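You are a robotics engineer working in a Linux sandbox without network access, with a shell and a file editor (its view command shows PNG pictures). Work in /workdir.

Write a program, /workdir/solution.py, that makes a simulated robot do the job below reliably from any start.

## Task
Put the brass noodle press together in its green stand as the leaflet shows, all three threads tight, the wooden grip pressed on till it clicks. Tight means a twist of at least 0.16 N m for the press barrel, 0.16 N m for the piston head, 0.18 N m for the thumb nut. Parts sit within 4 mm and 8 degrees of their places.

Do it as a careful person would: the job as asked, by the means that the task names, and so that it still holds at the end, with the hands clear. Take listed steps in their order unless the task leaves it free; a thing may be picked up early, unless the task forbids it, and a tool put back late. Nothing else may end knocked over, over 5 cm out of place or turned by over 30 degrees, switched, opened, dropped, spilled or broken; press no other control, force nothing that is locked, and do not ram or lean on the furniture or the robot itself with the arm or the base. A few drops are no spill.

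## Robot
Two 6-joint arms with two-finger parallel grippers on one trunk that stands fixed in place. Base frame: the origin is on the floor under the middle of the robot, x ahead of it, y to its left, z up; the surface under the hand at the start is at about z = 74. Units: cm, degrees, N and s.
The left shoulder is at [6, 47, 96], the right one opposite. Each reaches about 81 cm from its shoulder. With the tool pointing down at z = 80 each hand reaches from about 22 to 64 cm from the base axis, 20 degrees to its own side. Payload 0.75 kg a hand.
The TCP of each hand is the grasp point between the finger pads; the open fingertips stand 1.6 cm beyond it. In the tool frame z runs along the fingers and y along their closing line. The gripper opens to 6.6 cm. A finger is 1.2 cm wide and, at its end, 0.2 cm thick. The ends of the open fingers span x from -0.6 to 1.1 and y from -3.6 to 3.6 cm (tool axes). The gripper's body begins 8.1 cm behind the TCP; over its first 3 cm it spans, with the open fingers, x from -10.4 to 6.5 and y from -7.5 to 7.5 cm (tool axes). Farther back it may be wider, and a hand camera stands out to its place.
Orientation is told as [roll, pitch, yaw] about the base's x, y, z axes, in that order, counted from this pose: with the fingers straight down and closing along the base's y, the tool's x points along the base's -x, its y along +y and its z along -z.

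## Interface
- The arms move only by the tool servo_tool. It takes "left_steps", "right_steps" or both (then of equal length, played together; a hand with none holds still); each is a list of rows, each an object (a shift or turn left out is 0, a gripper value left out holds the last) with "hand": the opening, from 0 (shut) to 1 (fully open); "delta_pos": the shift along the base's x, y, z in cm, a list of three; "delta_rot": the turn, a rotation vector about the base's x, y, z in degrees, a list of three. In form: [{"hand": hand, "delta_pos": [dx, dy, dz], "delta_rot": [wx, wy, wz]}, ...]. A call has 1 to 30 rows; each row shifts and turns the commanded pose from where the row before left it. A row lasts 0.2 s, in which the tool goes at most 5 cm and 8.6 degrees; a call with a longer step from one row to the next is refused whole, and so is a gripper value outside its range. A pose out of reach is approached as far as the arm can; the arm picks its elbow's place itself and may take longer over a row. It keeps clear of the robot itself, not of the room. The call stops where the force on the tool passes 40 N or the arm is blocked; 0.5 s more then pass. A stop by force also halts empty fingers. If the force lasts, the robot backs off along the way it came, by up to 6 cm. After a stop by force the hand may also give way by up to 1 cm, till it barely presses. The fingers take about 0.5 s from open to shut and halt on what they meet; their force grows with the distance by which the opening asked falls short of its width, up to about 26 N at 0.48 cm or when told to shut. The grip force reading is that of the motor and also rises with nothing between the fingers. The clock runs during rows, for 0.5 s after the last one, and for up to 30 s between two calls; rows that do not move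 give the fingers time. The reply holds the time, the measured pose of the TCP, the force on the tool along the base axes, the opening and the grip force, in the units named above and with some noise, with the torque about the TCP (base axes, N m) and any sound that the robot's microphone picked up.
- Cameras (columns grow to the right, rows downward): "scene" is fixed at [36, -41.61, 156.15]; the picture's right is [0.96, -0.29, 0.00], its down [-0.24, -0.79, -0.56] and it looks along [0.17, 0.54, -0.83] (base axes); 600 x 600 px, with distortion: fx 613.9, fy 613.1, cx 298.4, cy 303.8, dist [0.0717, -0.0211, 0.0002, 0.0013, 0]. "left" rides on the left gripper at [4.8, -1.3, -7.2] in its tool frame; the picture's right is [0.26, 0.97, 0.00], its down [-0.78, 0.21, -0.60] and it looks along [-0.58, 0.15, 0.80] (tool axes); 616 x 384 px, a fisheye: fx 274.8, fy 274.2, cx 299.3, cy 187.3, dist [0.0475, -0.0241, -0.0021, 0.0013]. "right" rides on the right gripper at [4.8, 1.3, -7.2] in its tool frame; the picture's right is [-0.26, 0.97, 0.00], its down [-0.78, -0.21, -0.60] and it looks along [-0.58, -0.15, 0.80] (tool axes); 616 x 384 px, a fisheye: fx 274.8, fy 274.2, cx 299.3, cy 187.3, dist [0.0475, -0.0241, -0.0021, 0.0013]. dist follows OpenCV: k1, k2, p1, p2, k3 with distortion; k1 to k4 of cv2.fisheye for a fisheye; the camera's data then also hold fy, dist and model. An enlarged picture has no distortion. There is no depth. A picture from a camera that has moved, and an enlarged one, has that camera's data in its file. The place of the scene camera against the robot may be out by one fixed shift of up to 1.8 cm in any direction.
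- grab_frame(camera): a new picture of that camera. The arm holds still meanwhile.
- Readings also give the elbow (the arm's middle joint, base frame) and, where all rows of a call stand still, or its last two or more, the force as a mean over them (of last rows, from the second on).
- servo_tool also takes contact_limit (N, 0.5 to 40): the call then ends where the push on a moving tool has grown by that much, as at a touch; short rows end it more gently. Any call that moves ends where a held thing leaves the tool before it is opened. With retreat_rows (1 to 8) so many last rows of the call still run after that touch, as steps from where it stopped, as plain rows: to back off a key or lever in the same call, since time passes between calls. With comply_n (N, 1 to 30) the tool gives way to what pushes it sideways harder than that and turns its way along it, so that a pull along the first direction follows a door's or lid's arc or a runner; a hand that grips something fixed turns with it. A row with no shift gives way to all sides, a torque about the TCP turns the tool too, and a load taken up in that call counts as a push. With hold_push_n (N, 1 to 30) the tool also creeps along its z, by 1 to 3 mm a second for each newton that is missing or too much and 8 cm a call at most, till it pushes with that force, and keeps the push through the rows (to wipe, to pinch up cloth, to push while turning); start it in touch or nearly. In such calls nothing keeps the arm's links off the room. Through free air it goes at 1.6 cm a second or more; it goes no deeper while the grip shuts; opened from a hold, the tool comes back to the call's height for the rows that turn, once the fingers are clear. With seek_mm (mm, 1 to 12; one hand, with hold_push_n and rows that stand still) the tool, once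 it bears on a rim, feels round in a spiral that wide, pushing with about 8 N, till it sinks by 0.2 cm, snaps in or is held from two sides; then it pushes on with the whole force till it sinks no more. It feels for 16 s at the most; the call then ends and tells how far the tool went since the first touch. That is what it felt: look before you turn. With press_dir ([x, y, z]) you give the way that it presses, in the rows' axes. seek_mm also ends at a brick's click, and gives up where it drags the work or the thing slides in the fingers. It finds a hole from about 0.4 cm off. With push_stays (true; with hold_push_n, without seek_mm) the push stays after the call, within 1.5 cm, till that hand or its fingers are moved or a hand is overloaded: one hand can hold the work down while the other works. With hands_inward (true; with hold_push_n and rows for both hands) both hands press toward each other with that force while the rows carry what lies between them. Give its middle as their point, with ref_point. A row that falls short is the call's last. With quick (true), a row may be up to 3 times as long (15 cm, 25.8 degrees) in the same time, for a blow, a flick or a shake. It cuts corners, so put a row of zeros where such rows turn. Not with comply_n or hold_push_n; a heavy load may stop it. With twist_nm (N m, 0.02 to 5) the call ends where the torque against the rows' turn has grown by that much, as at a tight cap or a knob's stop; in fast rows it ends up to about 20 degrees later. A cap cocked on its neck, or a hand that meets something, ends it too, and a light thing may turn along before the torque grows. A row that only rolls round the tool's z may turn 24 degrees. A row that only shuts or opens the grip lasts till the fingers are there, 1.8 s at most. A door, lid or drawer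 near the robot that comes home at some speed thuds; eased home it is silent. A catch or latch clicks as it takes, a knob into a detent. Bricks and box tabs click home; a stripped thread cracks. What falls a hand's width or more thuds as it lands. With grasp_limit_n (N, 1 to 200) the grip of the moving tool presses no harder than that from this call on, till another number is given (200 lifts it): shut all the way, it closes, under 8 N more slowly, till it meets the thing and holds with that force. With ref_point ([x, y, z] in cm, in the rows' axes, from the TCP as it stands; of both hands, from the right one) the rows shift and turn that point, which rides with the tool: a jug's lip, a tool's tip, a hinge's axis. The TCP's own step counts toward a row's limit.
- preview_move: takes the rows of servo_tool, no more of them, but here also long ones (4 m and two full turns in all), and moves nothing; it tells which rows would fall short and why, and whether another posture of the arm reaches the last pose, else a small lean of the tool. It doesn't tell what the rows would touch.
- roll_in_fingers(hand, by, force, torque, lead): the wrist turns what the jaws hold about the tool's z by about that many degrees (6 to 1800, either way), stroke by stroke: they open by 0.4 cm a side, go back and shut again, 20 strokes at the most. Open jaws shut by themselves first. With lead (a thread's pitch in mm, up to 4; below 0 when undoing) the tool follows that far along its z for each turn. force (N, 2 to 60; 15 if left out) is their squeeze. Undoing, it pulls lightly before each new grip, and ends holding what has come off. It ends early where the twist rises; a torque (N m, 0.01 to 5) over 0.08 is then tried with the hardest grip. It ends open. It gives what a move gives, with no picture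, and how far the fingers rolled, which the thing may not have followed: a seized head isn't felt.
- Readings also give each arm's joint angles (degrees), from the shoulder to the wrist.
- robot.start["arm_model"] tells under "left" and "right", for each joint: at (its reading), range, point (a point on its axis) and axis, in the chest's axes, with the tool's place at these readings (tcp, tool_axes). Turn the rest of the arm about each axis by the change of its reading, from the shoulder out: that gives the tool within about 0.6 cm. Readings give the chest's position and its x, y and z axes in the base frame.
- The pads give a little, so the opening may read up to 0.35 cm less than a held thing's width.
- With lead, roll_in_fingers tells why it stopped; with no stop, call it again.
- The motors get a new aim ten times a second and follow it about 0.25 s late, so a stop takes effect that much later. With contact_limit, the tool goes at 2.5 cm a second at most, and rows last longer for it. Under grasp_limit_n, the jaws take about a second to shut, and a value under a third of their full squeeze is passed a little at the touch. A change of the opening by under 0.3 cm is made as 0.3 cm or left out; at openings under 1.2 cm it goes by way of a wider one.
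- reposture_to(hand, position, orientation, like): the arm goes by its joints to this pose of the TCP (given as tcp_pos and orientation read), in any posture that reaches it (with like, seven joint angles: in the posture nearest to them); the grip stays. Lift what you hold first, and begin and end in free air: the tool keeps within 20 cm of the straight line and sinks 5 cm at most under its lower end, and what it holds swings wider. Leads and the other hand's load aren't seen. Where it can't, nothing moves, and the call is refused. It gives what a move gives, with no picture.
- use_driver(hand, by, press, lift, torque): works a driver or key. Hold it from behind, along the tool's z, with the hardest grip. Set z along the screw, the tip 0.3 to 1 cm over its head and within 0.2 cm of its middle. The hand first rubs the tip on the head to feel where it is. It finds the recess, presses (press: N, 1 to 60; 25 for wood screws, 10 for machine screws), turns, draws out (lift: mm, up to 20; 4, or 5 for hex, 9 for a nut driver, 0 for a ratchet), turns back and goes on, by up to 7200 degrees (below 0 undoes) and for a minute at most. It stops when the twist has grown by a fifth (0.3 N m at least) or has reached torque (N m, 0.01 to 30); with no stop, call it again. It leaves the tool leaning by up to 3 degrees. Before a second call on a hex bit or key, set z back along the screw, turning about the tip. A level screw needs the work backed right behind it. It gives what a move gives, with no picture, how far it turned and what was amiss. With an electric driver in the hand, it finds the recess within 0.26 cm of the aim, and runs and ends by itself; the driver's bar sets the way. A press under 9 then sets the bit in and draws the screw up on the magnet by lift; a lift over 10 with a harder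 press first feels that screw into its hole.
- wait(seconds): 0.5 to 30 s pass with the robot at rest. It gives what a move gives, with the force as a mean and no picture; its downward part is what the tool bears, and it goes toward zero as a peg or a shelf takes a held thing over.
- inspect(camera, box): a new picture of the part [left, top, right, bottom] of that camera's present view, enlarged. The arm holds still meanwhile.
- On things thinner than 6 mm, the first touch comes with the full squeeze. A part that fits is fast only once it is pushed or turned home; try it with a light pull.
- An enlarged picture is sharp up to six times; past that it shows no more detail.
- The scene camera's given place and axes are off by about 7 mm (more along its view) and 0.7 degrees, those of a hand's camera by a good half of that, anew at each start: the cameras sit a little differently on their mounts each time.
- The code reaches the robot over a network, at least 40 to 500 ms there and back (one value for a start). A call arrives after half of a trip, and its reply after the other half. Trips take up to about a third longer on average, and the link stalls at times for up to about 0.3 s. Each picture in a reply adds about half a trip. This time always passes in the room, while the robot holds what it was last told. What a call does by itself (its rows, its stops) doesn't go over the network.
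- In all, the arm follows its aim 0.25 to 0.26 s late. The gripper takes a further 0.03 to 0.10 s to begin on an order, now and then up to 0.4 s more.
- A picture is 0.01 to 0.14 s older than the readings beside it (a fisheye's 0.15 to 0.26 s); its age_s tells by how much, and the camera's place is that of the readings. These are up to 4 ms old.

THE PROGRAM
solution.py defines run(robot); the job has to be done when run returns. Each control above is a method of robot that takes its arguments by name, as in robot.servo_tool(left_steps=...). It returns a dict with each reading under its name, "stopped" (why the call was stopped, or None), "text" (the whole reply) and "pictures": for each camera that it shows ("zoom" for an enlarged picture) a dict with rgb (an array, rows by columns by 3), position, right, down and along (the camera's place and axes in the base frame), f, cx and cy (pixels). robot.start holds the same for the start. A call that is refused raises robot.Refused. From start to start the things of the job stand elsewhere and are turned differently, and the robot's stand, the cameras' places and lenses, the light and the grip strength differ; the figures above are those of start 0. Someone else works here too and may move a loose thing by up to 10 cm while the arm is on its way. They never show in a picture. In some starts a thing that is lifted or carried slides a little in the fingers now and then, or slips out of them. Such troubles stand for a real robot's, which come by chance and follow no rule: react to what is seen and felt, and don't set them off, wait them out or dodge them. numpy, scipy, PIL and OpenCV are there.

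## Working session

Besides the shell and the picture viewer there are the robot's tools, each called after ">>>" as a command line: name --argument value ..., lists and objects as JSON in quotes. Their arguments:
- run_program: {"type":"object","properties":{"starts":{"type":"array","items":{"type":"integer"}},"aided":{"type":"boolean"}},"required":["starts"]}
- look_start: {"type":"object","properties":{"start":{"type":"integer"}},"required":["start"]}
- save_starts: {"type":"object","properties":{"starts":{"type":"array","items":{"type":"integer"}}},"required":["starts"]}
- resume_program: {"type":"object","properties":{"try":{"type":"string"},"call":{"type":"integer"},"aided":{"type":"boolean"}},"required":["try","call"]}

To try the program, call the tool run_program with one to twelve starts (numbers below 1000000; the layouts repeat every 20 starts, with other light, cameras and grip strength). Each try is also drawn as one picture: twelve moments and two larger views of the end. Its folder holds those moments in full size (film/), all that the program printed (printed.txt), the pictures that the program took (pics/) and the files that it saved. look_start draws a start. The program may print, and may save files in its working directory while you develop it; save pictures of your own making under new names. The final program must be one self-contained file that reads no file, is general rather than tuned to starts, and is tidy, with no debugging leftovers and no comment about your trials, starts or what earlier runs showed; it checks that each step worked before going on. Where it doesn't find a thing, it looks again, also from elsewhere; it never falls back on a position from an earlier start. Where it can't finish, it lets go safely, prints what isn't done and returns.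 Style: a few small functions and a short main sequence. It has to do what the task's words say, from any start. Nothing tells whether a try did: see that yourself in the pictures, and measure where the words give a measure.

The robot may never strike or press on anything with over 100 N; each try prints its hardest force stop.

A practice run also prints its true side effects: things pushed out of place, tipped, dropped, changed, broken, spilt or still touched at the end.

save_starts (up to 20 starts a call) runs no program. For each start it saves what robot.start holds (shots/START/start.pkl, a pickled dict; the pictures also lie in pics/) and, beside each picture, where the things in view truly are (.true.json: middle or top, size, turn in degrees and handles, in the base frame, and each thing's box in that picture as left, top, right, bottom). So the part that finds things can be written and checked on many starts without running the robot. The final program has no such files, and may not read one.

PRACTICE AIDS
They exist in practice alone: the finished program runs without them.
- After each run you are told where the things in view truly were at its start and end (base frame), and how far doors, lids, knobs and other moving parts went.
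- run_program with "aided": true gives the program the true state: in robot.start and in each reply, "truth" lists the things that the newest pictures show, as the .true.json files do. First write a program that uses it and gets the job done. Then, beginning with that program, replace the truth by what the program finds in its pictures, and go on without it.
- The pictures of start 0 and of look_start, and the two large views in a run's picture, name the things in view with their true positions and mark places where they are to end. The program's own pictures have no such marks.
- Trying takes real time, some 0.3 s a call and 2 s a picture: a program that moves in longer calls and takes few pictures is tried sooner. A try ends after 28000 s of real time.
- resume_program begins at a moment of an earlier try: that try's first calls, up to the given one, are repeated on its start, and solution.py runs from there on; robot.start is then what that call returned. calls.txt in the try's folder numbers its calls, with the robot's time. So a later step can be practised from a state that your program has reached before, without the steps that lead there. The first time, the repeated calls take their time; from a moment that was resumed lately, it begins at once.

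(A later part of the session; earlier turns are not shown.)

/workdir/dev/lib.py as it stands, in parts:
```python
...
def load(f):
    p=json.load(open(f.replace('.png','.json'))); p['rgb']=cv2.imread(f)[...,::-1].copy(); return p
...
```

```bash
cd /workdir; cat src/f_job.py; cat dev/wrap.py; cat mk.sh; cat dev/show.py dev/lib.py
```

```text
# ---------------------------------------------------------------- putting parts in place

@dataclass
class Part:
    base: str           # what it goes on
    seat: tuple         # where its foot rests once it is set down, in the axes of that thing
    lean: float         # how far the fingers lean from plumb
    height: float       # how far over its foot they hold it
    back: float         # how far the TCP stays short of its axis
    width: float        # how wide it is there
    drop: float = 0.0   # how far over its seat the fingers have to let it go
    period: int = 5     # it fits again after a turn by so many degrees
    pitch: float = 0.0  # of its thread

    @property
    def opening(self):
        return min(self.width + 2.2, 6.6)


PARTS = {
    "ring": Part("stand", (0, 0, 1.4), 25, 1.4, 1.3, 5.76, drop=0.15, period=180),
    "disc": Part("ring", (0, 0, 0.3), 25, 0.2, 1.4, 4.8, drop=1.6),
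    "barrel": Part("ring", (0, 0, 1.1), 25, 7.6, 1.0, 4.96, pitch=0.2),
    "head": Part("barrel", (0, 0, 6.5), 43, 2.25, 0.4, 5.78, pitch=0.2),
    "crank": Part("head", (0, 0, 10.1), 43, 1.2, 0.9, 2.26, period=360),
    "washer": Part("head", (0, 0, 11.6), 43, 0.25, 1.0, 2.16, drop=0.7),
    "nut": Part("head", (0, 0, 12.5), 43, 1.1, 0.9, 2.55, pitch=0.1),
    "grip": Part("crank", (5.2, 0, 0.8), 43, 2.4, 0.6, 2.1),
}


def seat(bench, name, turn=0):
    """The pose of a part that is set down in its place."""
    part = PARTS[name]
    return pose(apply(bench[part.base].pose, part.seat), UP * (bearing(bench["stand"].pose[:, 0]) + turn))


def room(hand, T, points):
    """The least distance between the blocks of a hand at pose T and the given points."""
    points = apply(inv(T), points[norm(points - T[:3, 3], axis=1) < 22])
    return min(block.distance(points).min(initial=9) for block in hand)


def strain(arm, T, part, points):
    """Grows as coming down to a grasp nears the arm's limits or the given points; over 1 it is unsafe."""
    hands = gripper(part.width), gripper(part.opening)
    clear = min(room(hand, raised(T, dz), points) for hand in hands for dz in (0, 2, 5, 9))
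    return np.exp(-min(arm.ease(T), arm.ease(raised(T, 5))) / 8) + np.exp(-(clear + 0.3) / 0.5)


def plan(bench, name):
    """Chooses the arm and its poses: (arm, hand pose at the part, turn of the part in its seat)."""
    part, thing, options = PARTS[name], bench[name], []
    points = np.vstack([other.outline() for other in bench.others(name)])
    grasp = apply(thing.pose, UP * part.height)
    for arm in sorted(bench.arms, key=lambda arm: norm(grasp - arm.points[1])):
        place, costs = apply(seat(bench, name), UP * (part.height + part.drop)), {}
        for heading in range(-90, 91, 5):
            costs[heading] = strain(arm, leaning(place, part.lean, arm.facing(place) + heading, part.back), part, points)
        for heading in arm.facing(grasp) + np.arange(-110, 111, 5):
            T = leaning(grasp, part.lean, heading, part.back)
            cost = strain(arm, T, part, np.vstack([points, thing.outline(1)]))
            aligned = heading + bearing(seat(bench, name)[:, 0]) - bearing(thing.pose[:, 0]) - arm.facing(place)
            options += [(cost + costs.get(5 * round(wrap(aligned + turn) / 5), 9), arm, T, turn)
                        for turn in range(0, 360, part.period)]
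        cost, *best = min(options, key=lambda option: option[0])
        if cost < 1.5:
            return best
    raise Trouble(f"no hand can bring the {name} to its place")


def locate(bench, name):
    """Looks at a part from above; if it is not where it was last seen, the board is searched anew."""
    for by_hand in (None, False, True):
        if by_hand is not None:
            bench.things.pop(name, None)
            survey(bench, [name], by_hand)
        if name in bench.things:
            arm = overlook(bench, bench[name].pose[:3, 3])
            if bench.look(arm.camera, name, 0.6, 0.3, 0.2, 2):
                return arm
    raise Trouble(f"the {name} is not to be seen")


def find_block(bench, arm):
    """Notes how the block under the washer lies, so that the fingers pass beside it."""
    washer, below = bench["washer"], raised(bench["washer"].pose, -0.8)
    view = arm.camera.view(arm.camera.box(washer.outline(), 2))
    view.screens.append((washer.solids[0], washer.pose))
    grain = view.grain(below)
    turns = [below @ pose(turn=UP * yaw) for yaw in range(0, 180, 3)]
    bench.things["block"] = Thing("block", max(turns, key=lambda T: view.agrees(grain, SHAPES["block"], T)), 1, 1, 1)


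def pick(bench, name):
    """Takes a part in hand; returns the turn that it is to have in its seat."""
    arm, part = locate(bench, name), PARTS[name]
    if name == "washer":
        find_block(bench, arm)
    thing, (arm, T, turn) = bench[name], plan(bench, name)
    take_turn(bench, arm).grip(part.opening)
    travel(bench, arm, raised(T, 4))
    for hover in (2, 0):
        before = thing.pose[:3, 3]
        if not bench.look(arm.camera, name, 0.12, 0.08, 0.15, 0.5):
            raise Trouble(f"the {name} is no longer under the hand")
        T = pose(thing.pose[:3, 3] - before) @ T
        point = apply(T, (0, 0, part.back))
        arm.settle(raised(T, 2), point + 2 * UP, 0.12)
    if arm.lower(T, point) > 0.3 or abs(arm.grip(0) + 0.1 - part.width) > 0.4:
        raise Trouble(f"the fingers missed the {name}")
    thing.ride(arm)
    return turn


def hand_over_seat(bench, name, turn, height):
    """The hand pose that has the held part plumb at a height over its seat, and the place of its foot then."""
    goal = raised(seat(bench, name, turn), height)
    return goal @ inv(bench[name].local), goal[:3, 3]


def set_down(bench, name, turn):
    """Lines the held part up over its seat by sight and lowers it; tells whether it went in."""
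    part, thing, arm = PARTS[name], bench[name], bench[name].hand
    hover = max(bench[part.base].outline()[:, 2].max() - seat(bench, name)[2, 3], part.drop) + 0.9
    for slack in (1, 0.15):
        if not bench.look(arm.camera, name, 0.25 * slack, 0.25 * slack, 3 * slack, 2 * slack):
            raise Trouble(f"the {name} is not seen in the hand")
        bench.look(arm.camera, part.base, 0.15 * slack, 0.05, 0.2, 2 * slack)
        arm.settle(*hand_over_seat(bench, name, turn, hover), 0.1 if slack == 1 else 0.05)
    arm.lower(*hand_over_seat(bench, name, turn, part.drop))
    bench.look(arm.camera, name, 0.15, 0.2, 2, 1)
    return seated(bench, name, part.drop)


def seated(bench, name, height=0.0):
    T, goal, period = bench[name].pose, raised(seat(bench, name), height), PARTS[name].period
    miss = gap(goal, T)
    return norm(miss[:2]) < 0.35 and miss[2] < 0.3 and tilt_of(T) < 5 and abs(wrap(miss[5], period)) < 5


def press_home(bench, name):
    """Presses the held part down, a little harder with each step, till it is heard to snap on."""
    arm, place = bench[name].hand, seat(bench, name)[:3, 3]
    for _ in range(25):
        miss = place - bench[name].pose[:3, 3]
        arm.shift([*(0.8 * miss[:2]), -0.4])
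        if any(sound in arm.reply["text"] for sound in ("snap", "click")):
            return
    raise Trouble(f"the {name} does not click")


def place(bench, name, turn):
    part, thing, arm = PARTS[name], bench[name], bench[name].hand
    above = bench[part.base].outline()[:, 2].max() - seat(bench, name)[2, 3] + 3
    travel(bench, arm, hand_over_seat(bench, name, turn, above)[0])
    for _ in range(3):
        if set_down(bench, name, turn):
            break
        arm.go(raised(arm.pose, seat(bench, name)[2, 3] + above - thing.pose[2, 3]))
    else:
        raise Trouble(f"the {name} does not go into its place")
    if name == "grip":
        press_home(bench, name)
        arm.go(raised(arm.pose, 0.05))
    arm.grip(min(part.width + 1.5, 6.6))
    thing.ride(None)
    thing.pose = raised(thing.pose, seat(bench, name)[2, 3] - thing.pose[2, 3])
    arm.go(raised(arm.pose, 2.5))
    if not (bench.look(arm.camera, name, 0.15, 0.15, 1, 2) and seated(bench, name)):
        raise Trouble(f"the {name} is not in its place")


def let_go(bench):
    """Leaves both hands empty and clear; a part that is still held goes back to where it was taken from."""
    for thing in bench.things.values():
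        if arm := thing.hand:
            if arm.grip(0) > 1:
                T = thing.origin @ inv(thing.local)
                travel(bench, arm, raised(T, 2))
                arm.settle(raised(T, 1), thing.origin[:3, 3] + UP, 0.15)
                arm.lower(T, thing.origin[:3, 3])
            thing.ride(None)
    for arm in bench.arms:
        if arm["opening"] < 6.4:
            arm.grip(min(arm["opening"] + 1.5, 6.6))
        park(bench, arm)
        arm.grip(6.6)


def fit(bench, name):
    for _ in range(4):
        try:
            return place(bench, name, pick(bench, name))
        except Trouble as trouble:
            print(f"{trouble}; trying again")
            let_go(bench)
    raise Trouble(f"the {name} could not be put in its place")


# ---------------------------------------------------------------- threads

TWIST = 0.24


def plan_strokes(bench, name):
    """The arm, the lean and the run of headings that give the longest safe stroke round a part."""
    part, options = PARTS[name], []
    points = np.vstack([other.outline() for other in bench.others(name)] + [bench[name].outline()])
    axis, hand = apply(bench[name].pose, UP * part.height), gripper(part.opening)
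    points = points[(norm(points - axis, axis=1) > part.width / 2 + 1)]
    for arm, lean in product(bench.arms, range(30, 51, 4)):
        headings = []
        for heading in arm.facing(axis) + np.arange(55, -56, -5):
            T = leaning(axis, lean, heading, part.back)
            margin = min(arm.ease(raised(T, -0.6)), arm.ease(T), 20 * (room(hand, raised(T, -0.6), points) - 0.3))
            headings = headings + [(heading, margin)] if margin > 3 else []
            if headings:
                turns, margins = np.transpose(headings)
                options.append((turns[0] - turns[-1] + min(margins), arm, lean, turns))
    return max(options, key=lambda option: option[0])[1:]


def swing_back(arm, path, point):
    """Swings the open hand back along a stroke, again and with a truer aim if it does not end at its start."""
    for _ in range(6):
        if not arm.follow(path[::-1]):
            break
        miss = arm.miss(path[0], point)
        arm.sag = arm.sag + 0.6 * (arm.ik(path[0], arm.q + arm.offset) - arm.offset - arm.q)
        if norm(miss[:2]) < 0.25 and abs(miss[2]) < 0.25:
            return
        path = path[:5]
        arm.follow(path[1:])
    raise Trouble("the hand does not come back to the start of its stroke")


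def tighten(bench, name):
    """Screws a part down, stroke by stroke, till two strokes running meet the twist."""
    part, thing = PARTS[name], bench[name]
    arm, lean, headings = plan_strokes(bench, name)
    take_turn(bench, arm).grip(part.opening)
    travel(bench, arm, raised(leaning(apply(thing.pose, UP * part.height), lean, headings[0], part.back), 3))
    bench.look(arm.camera, name, 0.1, 0.08, 0.3)
    loose, axis = thing.pose[2, 3], apply(thing.pose, UP * part.height)

    def stroke(point, sink=0.0):
        return [leaning(point - UP * sink * k, lean, heading, part.back)
                for heading, k in zip(headings, np.linspace(0, 1, len(headings)))]

    arm.go(*stroke(axis + 2 * UP))
    swing_back(arm, stroke(axis + 2 * UP), axis + 2 * UP)
    arm.lower(stroke(axis)[0], axis)
    turned, stops = 0, 0
    while stops < 2 and turned < 1.5 * 360 * 0.6 / part.pitch:
        point = axis - UP * min(turned / 360 * part.pitch, 0.6)
        if turned:
            swing_back(arm, stroke(point)[:int(last / 5) + 2], point)
        if abs(arm.grip(0) + 0.1 - part.width) > 0.4:
            raise Trouble(f"the fingers missed the {name}")
        before = arm.pose
        stops = 0 if arm.follow(stroke(point, 0.15)[1:], twist_nm=TWIST) else stops + 1
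        last = -gap(before, arm.pose)[5]
        turned += last
        arm.grip(part.opening)
    arm.go(raised(arm.pose, 3))
    thing.pose = raised(thing.pose, -0.6)
    if not (stops and bench.look(arm.camera, name, 0.15, 0.3, 0.3) and loose - thing.pose[2, 3] > 0.45):
        raise Trouble(f"the {name} is not tight")


def run(robot):
    bench, left = Bench(robot), list(PARTS)
    try:
        for arm in bench.arms:
            side = np.sign(arm.points[1, 1])
            arm.go(leaning((25, 32 * side, 97), 5, -40 * side))
        if not any(find_stand(bench, camera) for camera in (bench.scene, *[arm.camera for arm in bench.arms])):
            raise Trouble("the stand is not to be seen")
        calibrate(bench)
        survey(bench, PARTS)
        while left:
            fit(bench, left[0])
            if PARTS[left[0]].pitch:
                tighten(bench, left[0])
            left.pop(0)
        let_go(bench)
    except Trouble as trouble:
        print(f"{trouble}. Not done: {', '.join(left)}")


# ======== development hooks
import pickle, time, builtins
np.set_printoptions(precision=2, suppress=True, linewidth=200)
NOTES = open("notes.txt", "w", buffering=1)
def note(*a): print(*a, file=NOTES)
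class Log:
    def __init__(s, r): s.r = r; s.start = r.start; s.Refused = r.Refused; s.log = [('start', {}, {k: v for k, v in r.start.items() if k != 'pictures'})]; s.truth = {}; s.last = r.start
    def __getattr__(s, n):
        def f(**k):
            o = getattr(s.r, n)(**k); s.log.append((n, k, {a: b for a, b in o.items() if a != 'pictures'})); s.last = o
            if 'pictures' in o and 'zoom' in o['pictures']: s.pic = {a: b for a, b in o['pictures']['zoom'].items() if a != 'rgb'}
            if o.get('truth'): s.truth = {x['name'].split()[-1]: x for x in o['truth']}
            ex = [l for l in o['text'].split('\n') if l and not l.startswith(('left_', 'right_', 'time_s', 'chest', 'truth')) and 'f, cx and cy' not in l and 'joints allow' not in l]
            if ex and n not in ('grab_frame', 'inspect'): note('   >>', len(s.log) - 1, n, ' | '.join(ex)[:300])
            return o
        return f
LOOKS = []; G = {}
HALF = dict(stand=1.05, ring=.75, disc=.1, barrel=4.2, head=6.45, crank=1.85, washer=.15, nut=.9, grip=2.25)
def error(bench, name, T=None):
    t = G['robot'].truth.get(name); T = bench[name].pose if T is None else T
    if not t: return None
    S = pose((51.1, 4, 74.9), UP * -90) @ inv(bench['stand'].pose) @ T if G.get('cal') else T
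    c = apply(S, UP * HALF[name]); e = c - t['centre']
    if tilt_of(S) < 2: e[2] = S[2, 3] - t['foot_top_z'][0]
    return np.r_[e, wrap(bearing(S[:, 0]) - t['yaw'], 180) if name in ('ring', 'crank', 'stand') else 0, tilt_of(S), t['tilt']]
_refine = refine
def refine(view, thing, T):
    out = _refine(view, thing, T); G['fit'] = (view.pose, view.screens, thing.pose, thing.doubt, T, out); return out
_look = Bench.look
def look(self, camera, name, *slack):
    before = self[name].pose; ok = _look(self, camera, name, *slack); r = G['robot']; T, doubt, match = G['fit'][-1]
    e = error(self, name, T)
    note(f"  look {len(r.log)-1} {camera.name} {name} {'held' if self[name].hand else ''} {ok} m={match:.2f} moved", gap(before, T), 'sd', np.sqrt(doubt.diagonal()[:3]), 'ERR', e)
    LOOKS.append(dict(call=len(r.log) - 1, cam=camera.name, name=name, held=bool(self[name].hand), ok=ok, pic=r.pic, view=G['fit'][0], prior=G['fit'][2], doubt=G['fit'][3], start=G['fit'][4], T=T, match=match,
        others={t.name: t.pose for t in self.others(name)}, hand=camera.arm.pose if camera.arm else None, opening=float(camera.arm['opening']) if camera.arm else None, q=camera.arm.q if camera.arm else None,
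        truth=r.truth.get(name), stand=self['stand'].pose, cal=G.get('cal'), err=e))
    return ok
Bench.look = look
def traced(f, after=None):
    def g(*a, **k):
        r = G['robot']; t0 = time.time(); n0 = len(r.log) - 1
        args = [x if isinstance(x, (str, int, float, bool)) else getattr(x, 'side', '') for x in a]
        note(f"{f.__name__} {args} call {n0} t={r.log[-1][2].get('time_s')}")
        try: out = f(*a, **k)
        except Trouble as e:
            note(f"{f.__name__} TROUBLE {e} call {len(r.log)-1}"); raise
        if after: after(out, *a)
        return out
    return g
def after_cal(out, bench):
    G['cal'] = True
    for a in bench.arms: note('  ', a.side, 'off', a.offset, 'mount', gap(a.camera.given, a.camera.mount))
    note('   stand', gap(pose((51.1, 4, 74.9), UP * -90), bench['stand'].pose))
def after_survey(out, bench, names, *a):
    S = pose((51.1, 4, 74.9), UP * -90) @ inv(bench['stand'].pose)
    for n in names: note('   found', n, (apply(S, bench[n].pose[:3, 3]), round(bearing((S @ bench[n].pose)[:, 0]))) if n in bench.things else None)
def keep(tag):
    def f(out, bench, *a):
        state = dict(things={n: (t.local, t.doubt, t.hand and t.hand.side, getattr(t, 'origin', None)) for n, t in bench.things.items()}, spots=bench.spots, scene=bench.scene.mount,
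            arms={a.side: (a.offset, a.sag, a.aim, a.q, a.camera.given, a.camera.mount, {k: v for k, v in a.reply.items() if k != 'pictures'}) for a in bench.arms})
        pickle.dump(state, open(f"state_{len(G['robot'].log)-1}_{tag}_{a[0] if a and isinstance(a[0], str) else ''}.pkl", 'wb'))
    return f
_calibrate = calibrate; calibrate = traced(calibrate, after_cal); survey = traced(survey, lambda *a: (after_survey(*a), keep('survey')(*a)))
fit = traced(fit, keep('fit')); tighten = traced(tighten, keep('tight')); pick = traced(pick); place = traced(place); set_down = traced(set_down, lambda o, *a: note('   seated', o)); let_go = traced(let_go)
plan = traced(plan, lambda o, *a: note('   plan', o[0].side, 'heading', round(bearing(o[1][:, 2])), 'turn', o[2]))
plan_strokes = traced(plan_strokes, lambda o, *a: note('   strokes', o[0].side, o[1], o[2][[0, -1]]))
def arm_traced(name, show):
    f = getattr(Arm, name)
    def g(self, *a, **k):
        n0 = len(G['robot'].log); out = f(self, *a, **k); note(f"    {name} {self.side} calls {n0}-{len(G['robot'].log)-1}", *show(self, out, *a, **k)); return out
    setattr(Arm, name, g)
arm_traced('settle', lambda s, o, T, p, w: ('miss', s.miss(T, p), 'rot', gap(s.pose, T)[3:]))
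arm_traced('lower', lambda s, o, T, p: ('miss', s.miss(T, p), 'F', s['force']))
arm_traced('grip', lambda s, o, w: (w, '->', o))
_follow = Arm.follow
def follow(self, path, **k):
    out = _follow(self, path, **k)
    if len(path) > 3 or k: note(f"    swing {len(G['robot'].log)-1} {out} to {bearing(self.pose[:, 2]):.0f}", gap(self.pose, path[-1])[:3], 'T', self['torque'], 'F', self['force'])
    return out
Arm.follow = follow
_run = run
def run(robot):
    robot = G['robot'] = Log(robot); t0 = time.time()
    try: (globals().get('experiment') or _run)(robot)
    finally:
        pickle.dump(robot.log, open('log.pkl', 'wb')); pickle.dump(LOOKS, open('looks.pkl', 'wb')); print('calls', len(robot.log), 'real', round(time.time() - t0))
def restore(robot, path):
    state = pickle.load(open(path, 'rb')); first = pickle.load(open(state_start(path), 'rb'))
    start = robot.start; robot.start = first; bench = Bench(robot); robot.start = start
    bench.spots, bench.scene.mount = state['spots'], state['scene']; G['cal'] = True
    for a in bench.arms: a.offset, a.sag, a.aim, a.q, a.camera.given, a.camera.mount, a.reply = state['arms'][a.side]
    for n, (T, doubt, hand, origin) in state['things'].items():
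        t = bench.things[n] = Thing(n, T, 1, 1, 1); t.doubt = doubt; t.origin = origin; t.hand = next((a for a in bench.arms if a.side == hand), None)
    return bench
def state_start(path): return '/workdir/shots/%d/start.pkl' % int(path.split('_start')[1].split('/')[0])
#!/bin/sh
# mk.sh [extra files]: builds solution.py from src, with development hooks if any file is named
cd /workdir; cat src/*.py "$@" > solution.py; python3 -m py_compile solution.py
exec(open('/workdir/dev/lib.py').read())
_o={}
def pic_of(run,pic):
    if run not in _o:
        _o[run]={}
        for f in sorted(glob.glob(run+'/pics/*_zoom.json')):
            j=json.load(open(f)); _o[run][(*j['position'],j['cx'],j['cy'],j['age_s'])]=f[:-4]+'png'
    return _o[run][(*map(float,pic['position']),pic['cx'],pic['cy'],pic['age_s'])]
def view_of(run,L):
    p=dict(L['pic']); p['rgb']=cv2.imread(pic_of(run,p))[...,::-1].copy()
    sc=[(f,L['hand']) for f in gripper(L['opening'])[:2]] if L['hand'] is not None else []
    return View(p,L['view'],sc+[(s,T) for n,T in L['others'].items() for s in SHAPES[n]])
def looks(pat):
    out=[]
    for run in sorted(glob.glob('/workdir/runs/'+pat+'*')):
        if os.path.exists(run+'/looks.pkl'): out+=[dict(L,run=run) for L in pickle.load(open(run+'/looks.pkl','rb'))]
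    return out
if __name__=='__main__' and 'show' in sys.argv[0]:
    a,b=int(sys.argv[2]),int(sys.argv[3]); ims=[]
    for L in looks(sys.argv[1]):
        if a<=L['call']<=b:
            v=view_of(L['run'],L); ims.append(label(draw(v,SHAPES[L['name']],L['T']),f"{L['call']} {L['name']} {L['match']:.2f}"))
    cols=int(sys.argv[4]) if len(sys.argv)>4 else 4
    mont(ims,cols,int(sys.argv[5]) if len(sys.argv)>5 else 400)
import pickle,json,time,glob,sys,os,types
exec(''.join(open(f).read() for f in sorted(glob.glob('/workdir/src/*.py'))))
np.set_printoptions(precision=2,suppress=True,linewidth=200)
TRUE=dict(ring=(48.1,20,74.9,-80),disc=(48.1,31,75.9,-90),crank=(47.1,-13.2,74.9,-78),washer=(47.1,-24,75.7,-90),barrel=(61.1,24,74.9,-105),head=(62.1,-13,74.9,-90),nut=(55.1,-24,74.9,-90),grip=(63.1,-24,74.9,-90),stand=(51.1,4,74.9,-90))
TP={k:pose(v[:3],(0,0,v[3])) for k,v in TRUE.items()}
def load(f):
    p=json.load(open(f.replace('.png','.json'))); p['rgb']=cv2.imread(f)[...,::-1].copy(); return p
def draw(v,solids,T,im=None,col=(0,255,255)):
    if im is None: im=np.clip(v.image,0,255).astype(np.uint8)[...,::-1].copy()
    P,n=v.edges(solids,T,v.screens)
    for p in v.pixels(apply(T,P)):
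        if abs(p).max()<5000: cv2.circle(im,tuple(np.round(p*16).astype(int)),16,col,-1,cv2.LINE_AA,4)
    return im
def label(im,t):
    cv2.putText(im,t,(4,22),0,.7,(0,0,0),4,cv2.LINE_AA); cv2.putText(im,t,(4,22),0,.7,(255,255,255),1,cv2.LINE_AA); return im
def mont(ims,cols,size=400,out='/tmp/m.png'):
    ims=[cv2.resize(np.pad(i,((0,max(i.shape[:2])-i.shape[0]),(0,max(i.shape[:2])-i.shape[1]),(0,0))),(size,size),interpolation=cv2.INTER_AREA) for i in ims]; ims+=[ims[0]*0]*(-len(ims)%cols)
    cv2.imwrite(out,np.vstack([np.hstack(ims[i:i+cols]) for i in range(0,len(ims),cols)]))
def fake(n): return types.SimpleNamespace(start=pickle.load(open(f'/workdir/shots/{n}/start.pkl','rb')))
```

```bash
cd /workdir; python3 dev/show.py 031 73 190 4 400; cp /tmp/m.png /tmp/m1.png; cat runs/031_start11/printed.txt | head -40
```

```text
the barrel is not in its place; trying again
the barrel does not go into its place; trying again
the barrel is not to be seen; trying again
the barrel is not to be seen; trying again
the barrel could not be put in its place. Not done: barrel, head, crank, washer, nut, grip
calls 354 real 681
```

View /tmp/m1.png

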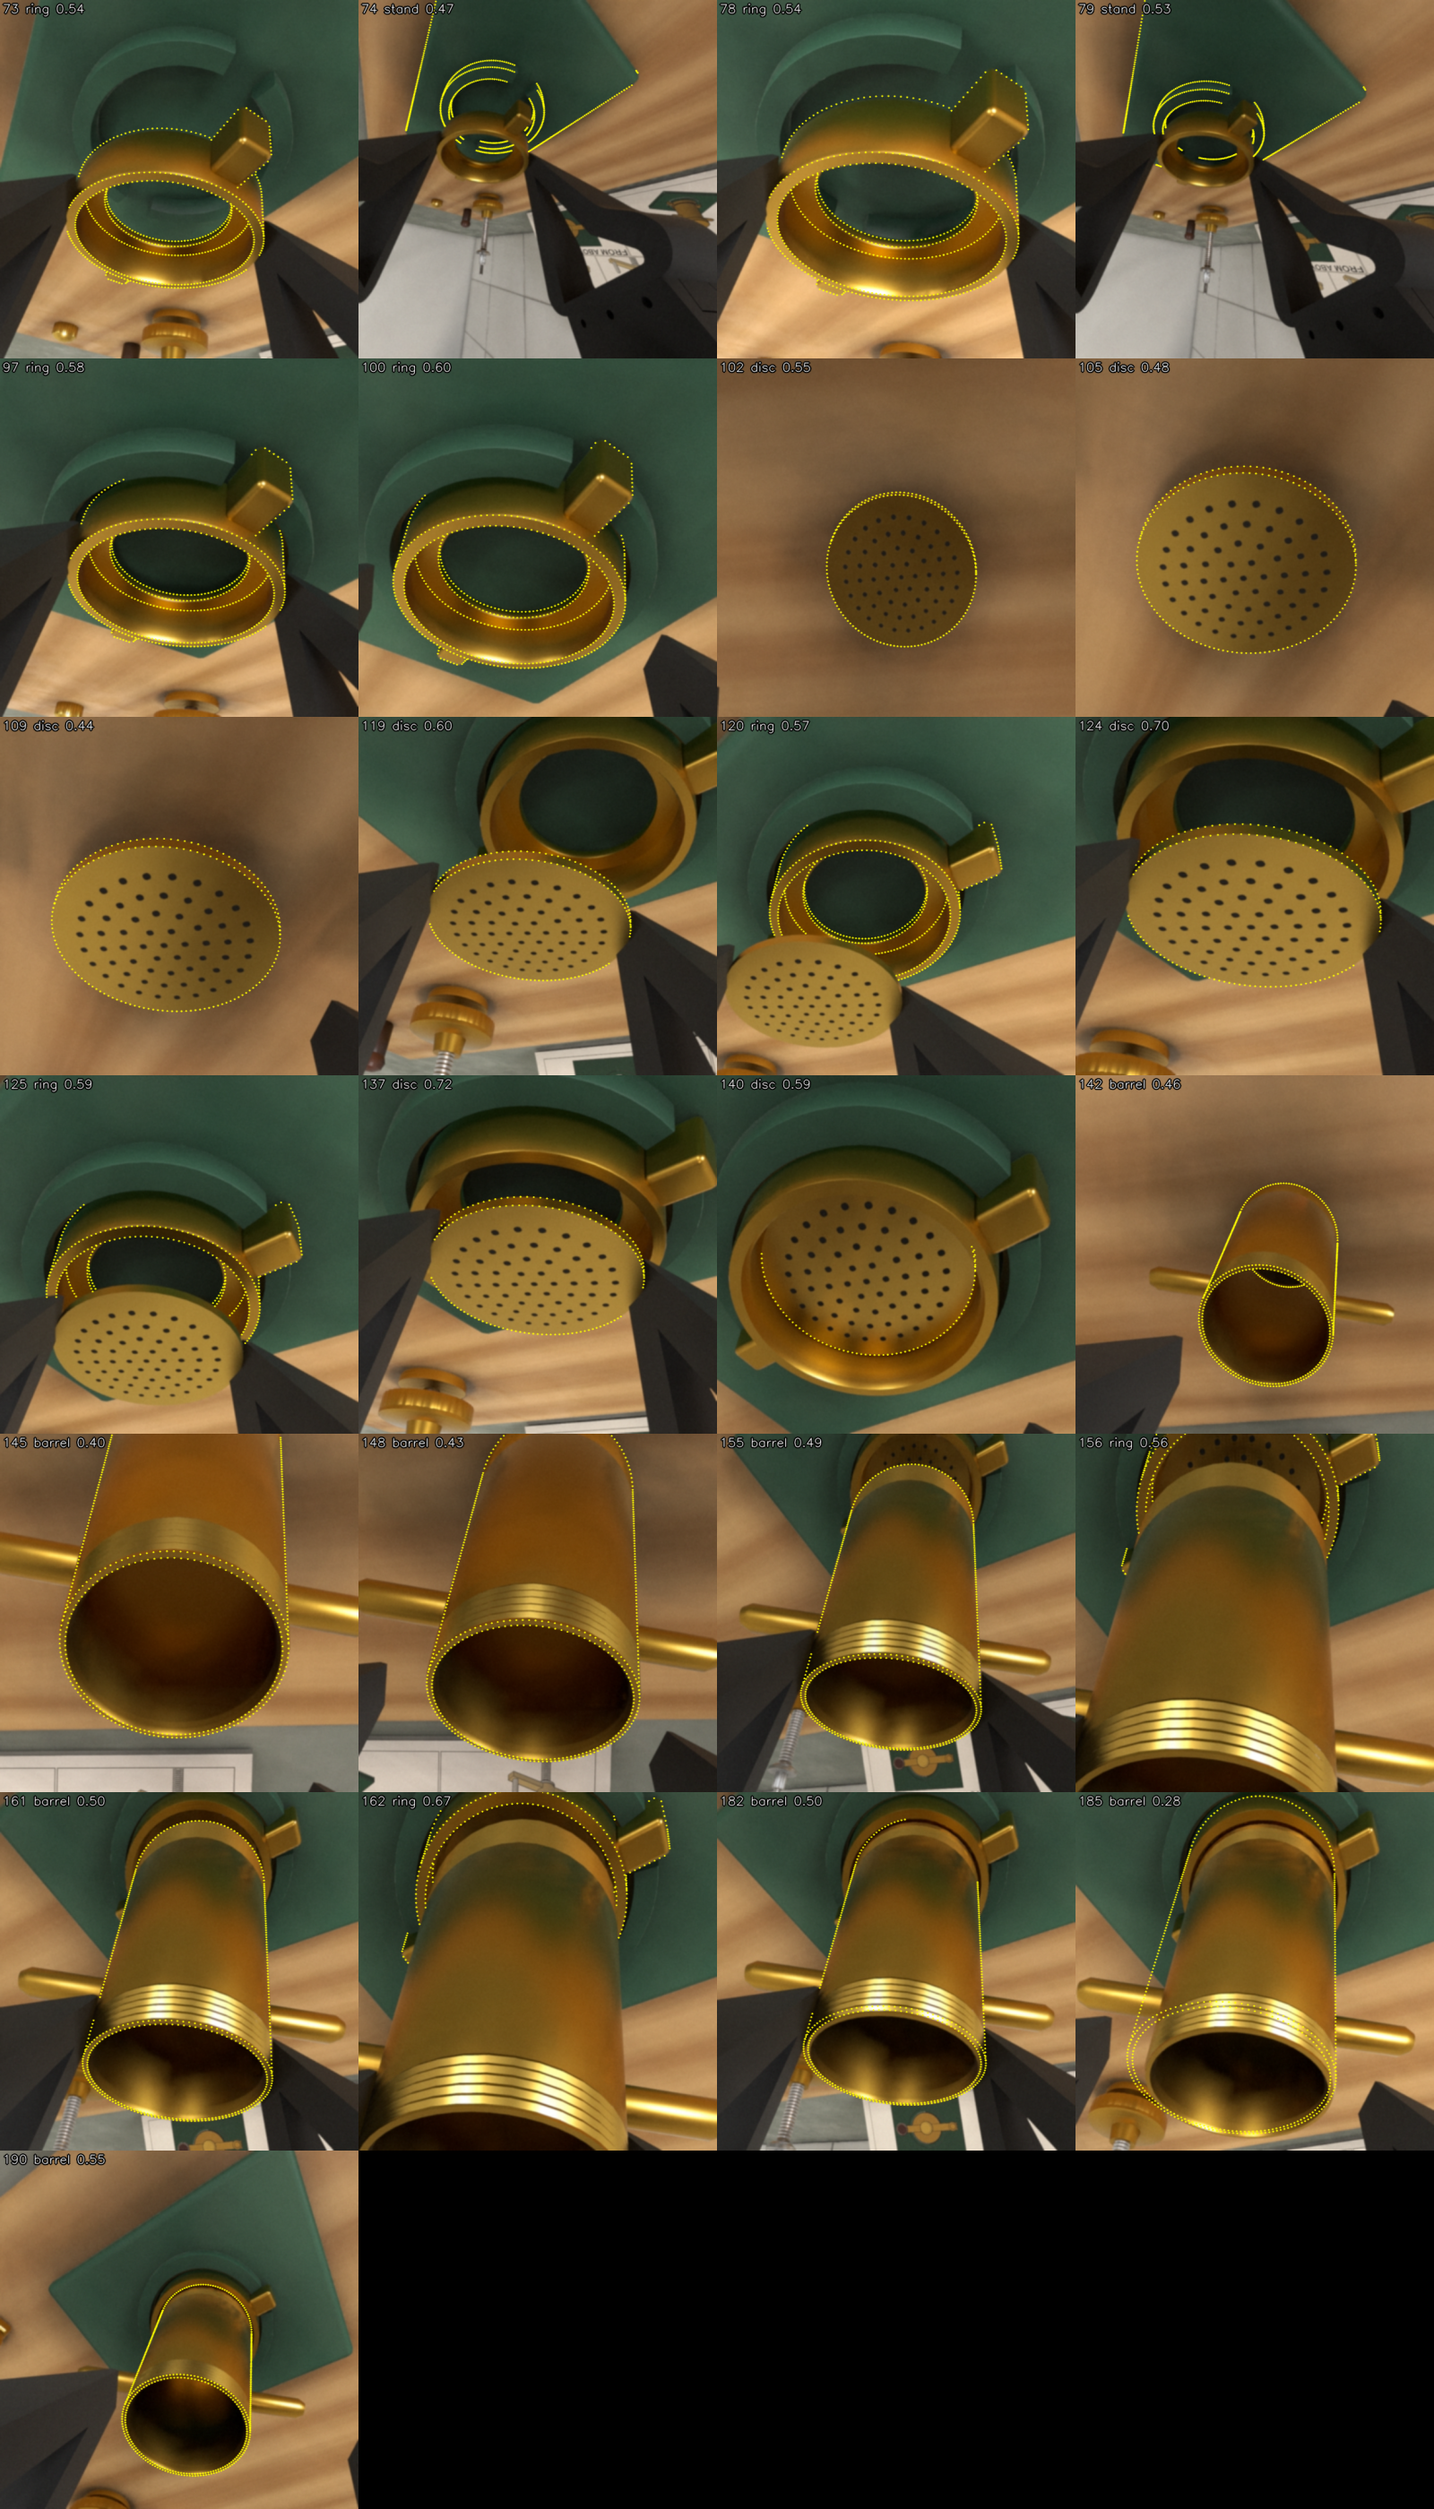

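```bash
cd /workdir; cat shots/11/pics/*scene*.true.json | head -80; python3 - <<'E'
import pickle
L=pickle.load(open('runs/031_start11/log.pkl','rb'))
for i,(n,k,o) in enumerate(L):
    if o.get('truth') and i in (0,73,97,100,137,140,155,161,182,185,190,203,204,208):
        print(i,n,[(x['name'].split()[-1],x['centre'],x['foot_top_z'],x['yaw'],x['tilt']) for x in o['truth'] if x['name'].split()[-1] in('ring','disc','barrel')])
E
```

```text
{"time_s": 0.0, "things": [{"name": "lugged ring", "centre": [48.1, 20.0, 75.6], "size": [8.0, 5.8, 1.5], "yaw": -80.0, "tilt": 0, "foot_top_z": [74.9, 76.4], "box": [259, 415, 306, 474]}, {"name": "noodle disc", "centre": [48.1, 31.0, 76.0], "size": [4.8, 4.8, 0.2], "yaw": -90.0, "tilt": 0, "foot_top_z": [75.9, 76.1], "box": [236, 501, 280, 543]}, {"name": "press crank", "centre": [47.1, -13.2, 76.7], "size": [12.0, 2.3, 3.7], "yaw": -78.0, "tilt": 0, "foot_top_z": [74.9, 78.6], "box": [330, 241, 345, 305]}, {"name": "steel washer", "centre": [47.1, -24.0, 75.8], "size": [2.2, 2.2, 0.3], "yaw": -90.0, "tilt": 0, "foot_top_z": [75.7, 76.0], "box": [342, 233, 355, 241]}, {"name": "press barrel", "centre": [61.1, 24.0, 79.1], "size": [9.8, 5.0, 8.5], "yaw": -105.0, "tilt": 0, "foot_top_z": [74.9, 83.4], "box": [137, 393, 193, 470]}, {"name": "piston head", "centre": [62.1, -13.0, 81.3], "size": [5.8, 5.8, 12.9], "yaw": -90.0, "tilt": 0, "foot_top_z": [74.9, 87.8], "box": [230, 201, 265, 276]}, {"name": "thumb nut", "centre": [55.1, -24.0, 75.8], "size": [2.6, 2.5, 1.8], "yaw": -90.0, "tilt": 0, "foot_top_z": [74.9, 76.7], "box": [296, 226, 311, 240]}, {"name": "crank grip", "centre": [63.1, -24.0, 77.1], "size": [2.5, 2.4, 4.5], "yaw": -90.0, "tilt": 0, "foot_top_z": [74.9, 79.4], "box": [252, 206, 266, 233]}, {"name": "press stand",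 "centre": [51.1, 4.0, 75.9], "size": [14.0, 11.0, 2.1], "yaw": -90.0, "tilt": 0, "foot_top_z": [74.9, 77.0], "box": [238, 308, 335, 392]}, {"name": "press board", "centre": [57.1, 4.0, 74.9], "size": [72.0, 31.0, 1.9], "yaw": -90.0, "tilt": 0, "foot_top_z": [74.0, 75.9], "box": [15, 199, 386, 611]}]}0 start [('ring', [48.1, 20.0, 75.6], [74.9, 76.4], -80.0, 0), ('disc', [48.1, 31.0, 76.0], [75.9, 76.1], -90.0, 0), ('barrel', [61.1, 24.0, 79.1], [74.9, 83.4], -105.0, 0)]
73 inspect [('ring', [51.0, 3.7, 79.8], [79.0, 80.6], -88.0, 1), ('disc', [48.1, 31.0, 76.0], [75.9, 76.1], -90.0, 0), ('barrel', [61.1, 24.0, 79.1], [74.9, 83.4], -105.0, 0)]
97 inspect [('ring', [51.2, 4.0, 77.3], [76.4, 78.2], -90.0, 2), ('disc', [48.1, 31.0, 76.0], [75.9, 76.1], -90.0, 0), ('barrel', [61.1, 24.0, 79.1], [74.9, 83.4], -105.0, 0)]
100 inspect [('ring', [51.2, 4.0, 77.0], [76.3, 77.8], -90.0, 0), ('disc', [48.1, 31.0, 76.0], [75.9, 76.1], -90.0, 0), ('barrel', [61.1, 24.0, 79.1], [74.9, 83.4], -105.0, 0)]
137 inspect [('ring', [51.2, 4.0, 77.0], [76.3, 77.8], -90.0, 0), ('disc', [51.3, 4.0, 78.5], [78.2, 78.7], -57.0, 3), ('barrel', [61.1, 24.0, 79.1], [74.9, 83.4], -105.0, 0)]
140 inspect [('ring', [51.0, 4.0, 77.0], [76.3, 77.8], -90.0, 0), ('disc', [51.0, 4.0, 76.7], [76.6, 76.8], -52.0, 0), ('barrel', [61.1, 24.0, 79.1], [74.9, 83.4], -105.0, 0)]
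155 inspect [('ring', [51.0, 4.0, 77.0], [76.3, 77.8], -90.0, 0), ('disc', [51.0, 4.0, 76.7], [76.6, 76.8], -52.0, 0), ('barrel', [50.8, 4.1, 84.3], [80.0, 88.6], -126.0, 1)]
161 inspect [('ring', [51.0, 4.0, 77.0], [76.3, 77.8], -90.0, 0), ('disc', [51.0, 4.0, 76.7], [76.6, 76.8], -52.0, 0), ('barrel', [50.9, 4.2, 82.8], [78.5, 87.1], -126.0, 1)]
182 inspect [('ring', [51.1, 4.1, 77.2], [76.2, 78.1], -88.0, 2), ('disc', [51.0, 4.1, 76.8], [76.6, 77.0], -53.0, 2), ('barrel', [50.9, 4.2, 81.8], [77.4, 86.2], -126.0, 2)]
185 inspect [('ring', [51.1, 4.0, 77.0], [76.3, 77.8], -89.0, 0), ('disc', [51.1, 4.1, 76.7], [76.6, 76.8], -53.0, 0), ('barrel', [51.1, 4.0, 81.7], [77.4, 85.9], -126.0, 0)]
190 inspect [('ring', [51.1, 4.0, 77.0], [76.3, 77.8], -89.0, 0), ('disc', [51.1, 4.1, 76.7], [76.6, 76.8], -53.0, 0), ('barrel', [51.1, 4.0, 81.7], [77.4, 85.9], -126.0, 0)]
203 inspect [('ring', [51.0, 3.9, 79.3], [78.1, 80.5], -88.0, 5), ('disc', [51.0, 3.9, 78.9], [78.6, 79.3], -52.0, 5), ('barrel', [50.7, 4.1, 83.9], [79.4, 88.4], -125.0, 5)]
204 inspect [('ring', [51.0, 3.9, 79.3], [78.1, 80.5], -88.0, 5), ('disc', [51.0, 3.9, 78.9], [78.6, 79.3], -52.0, 5), ('barrel', [50.7, 4.1, 83.9], [79.4, 88.4], -125.0, 5)]
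208 inspect [('ring', [51.4, 3.6, 78.4], [77.5, 79.4], -88.0, 2), ('disc', [51.3, 3.6, 78.1], [77.9, 78.3], -52.0, 2), ('barrel', [51.2, 3.7, 83.0], [78.7, 87.4], -125.0, 2)]
```

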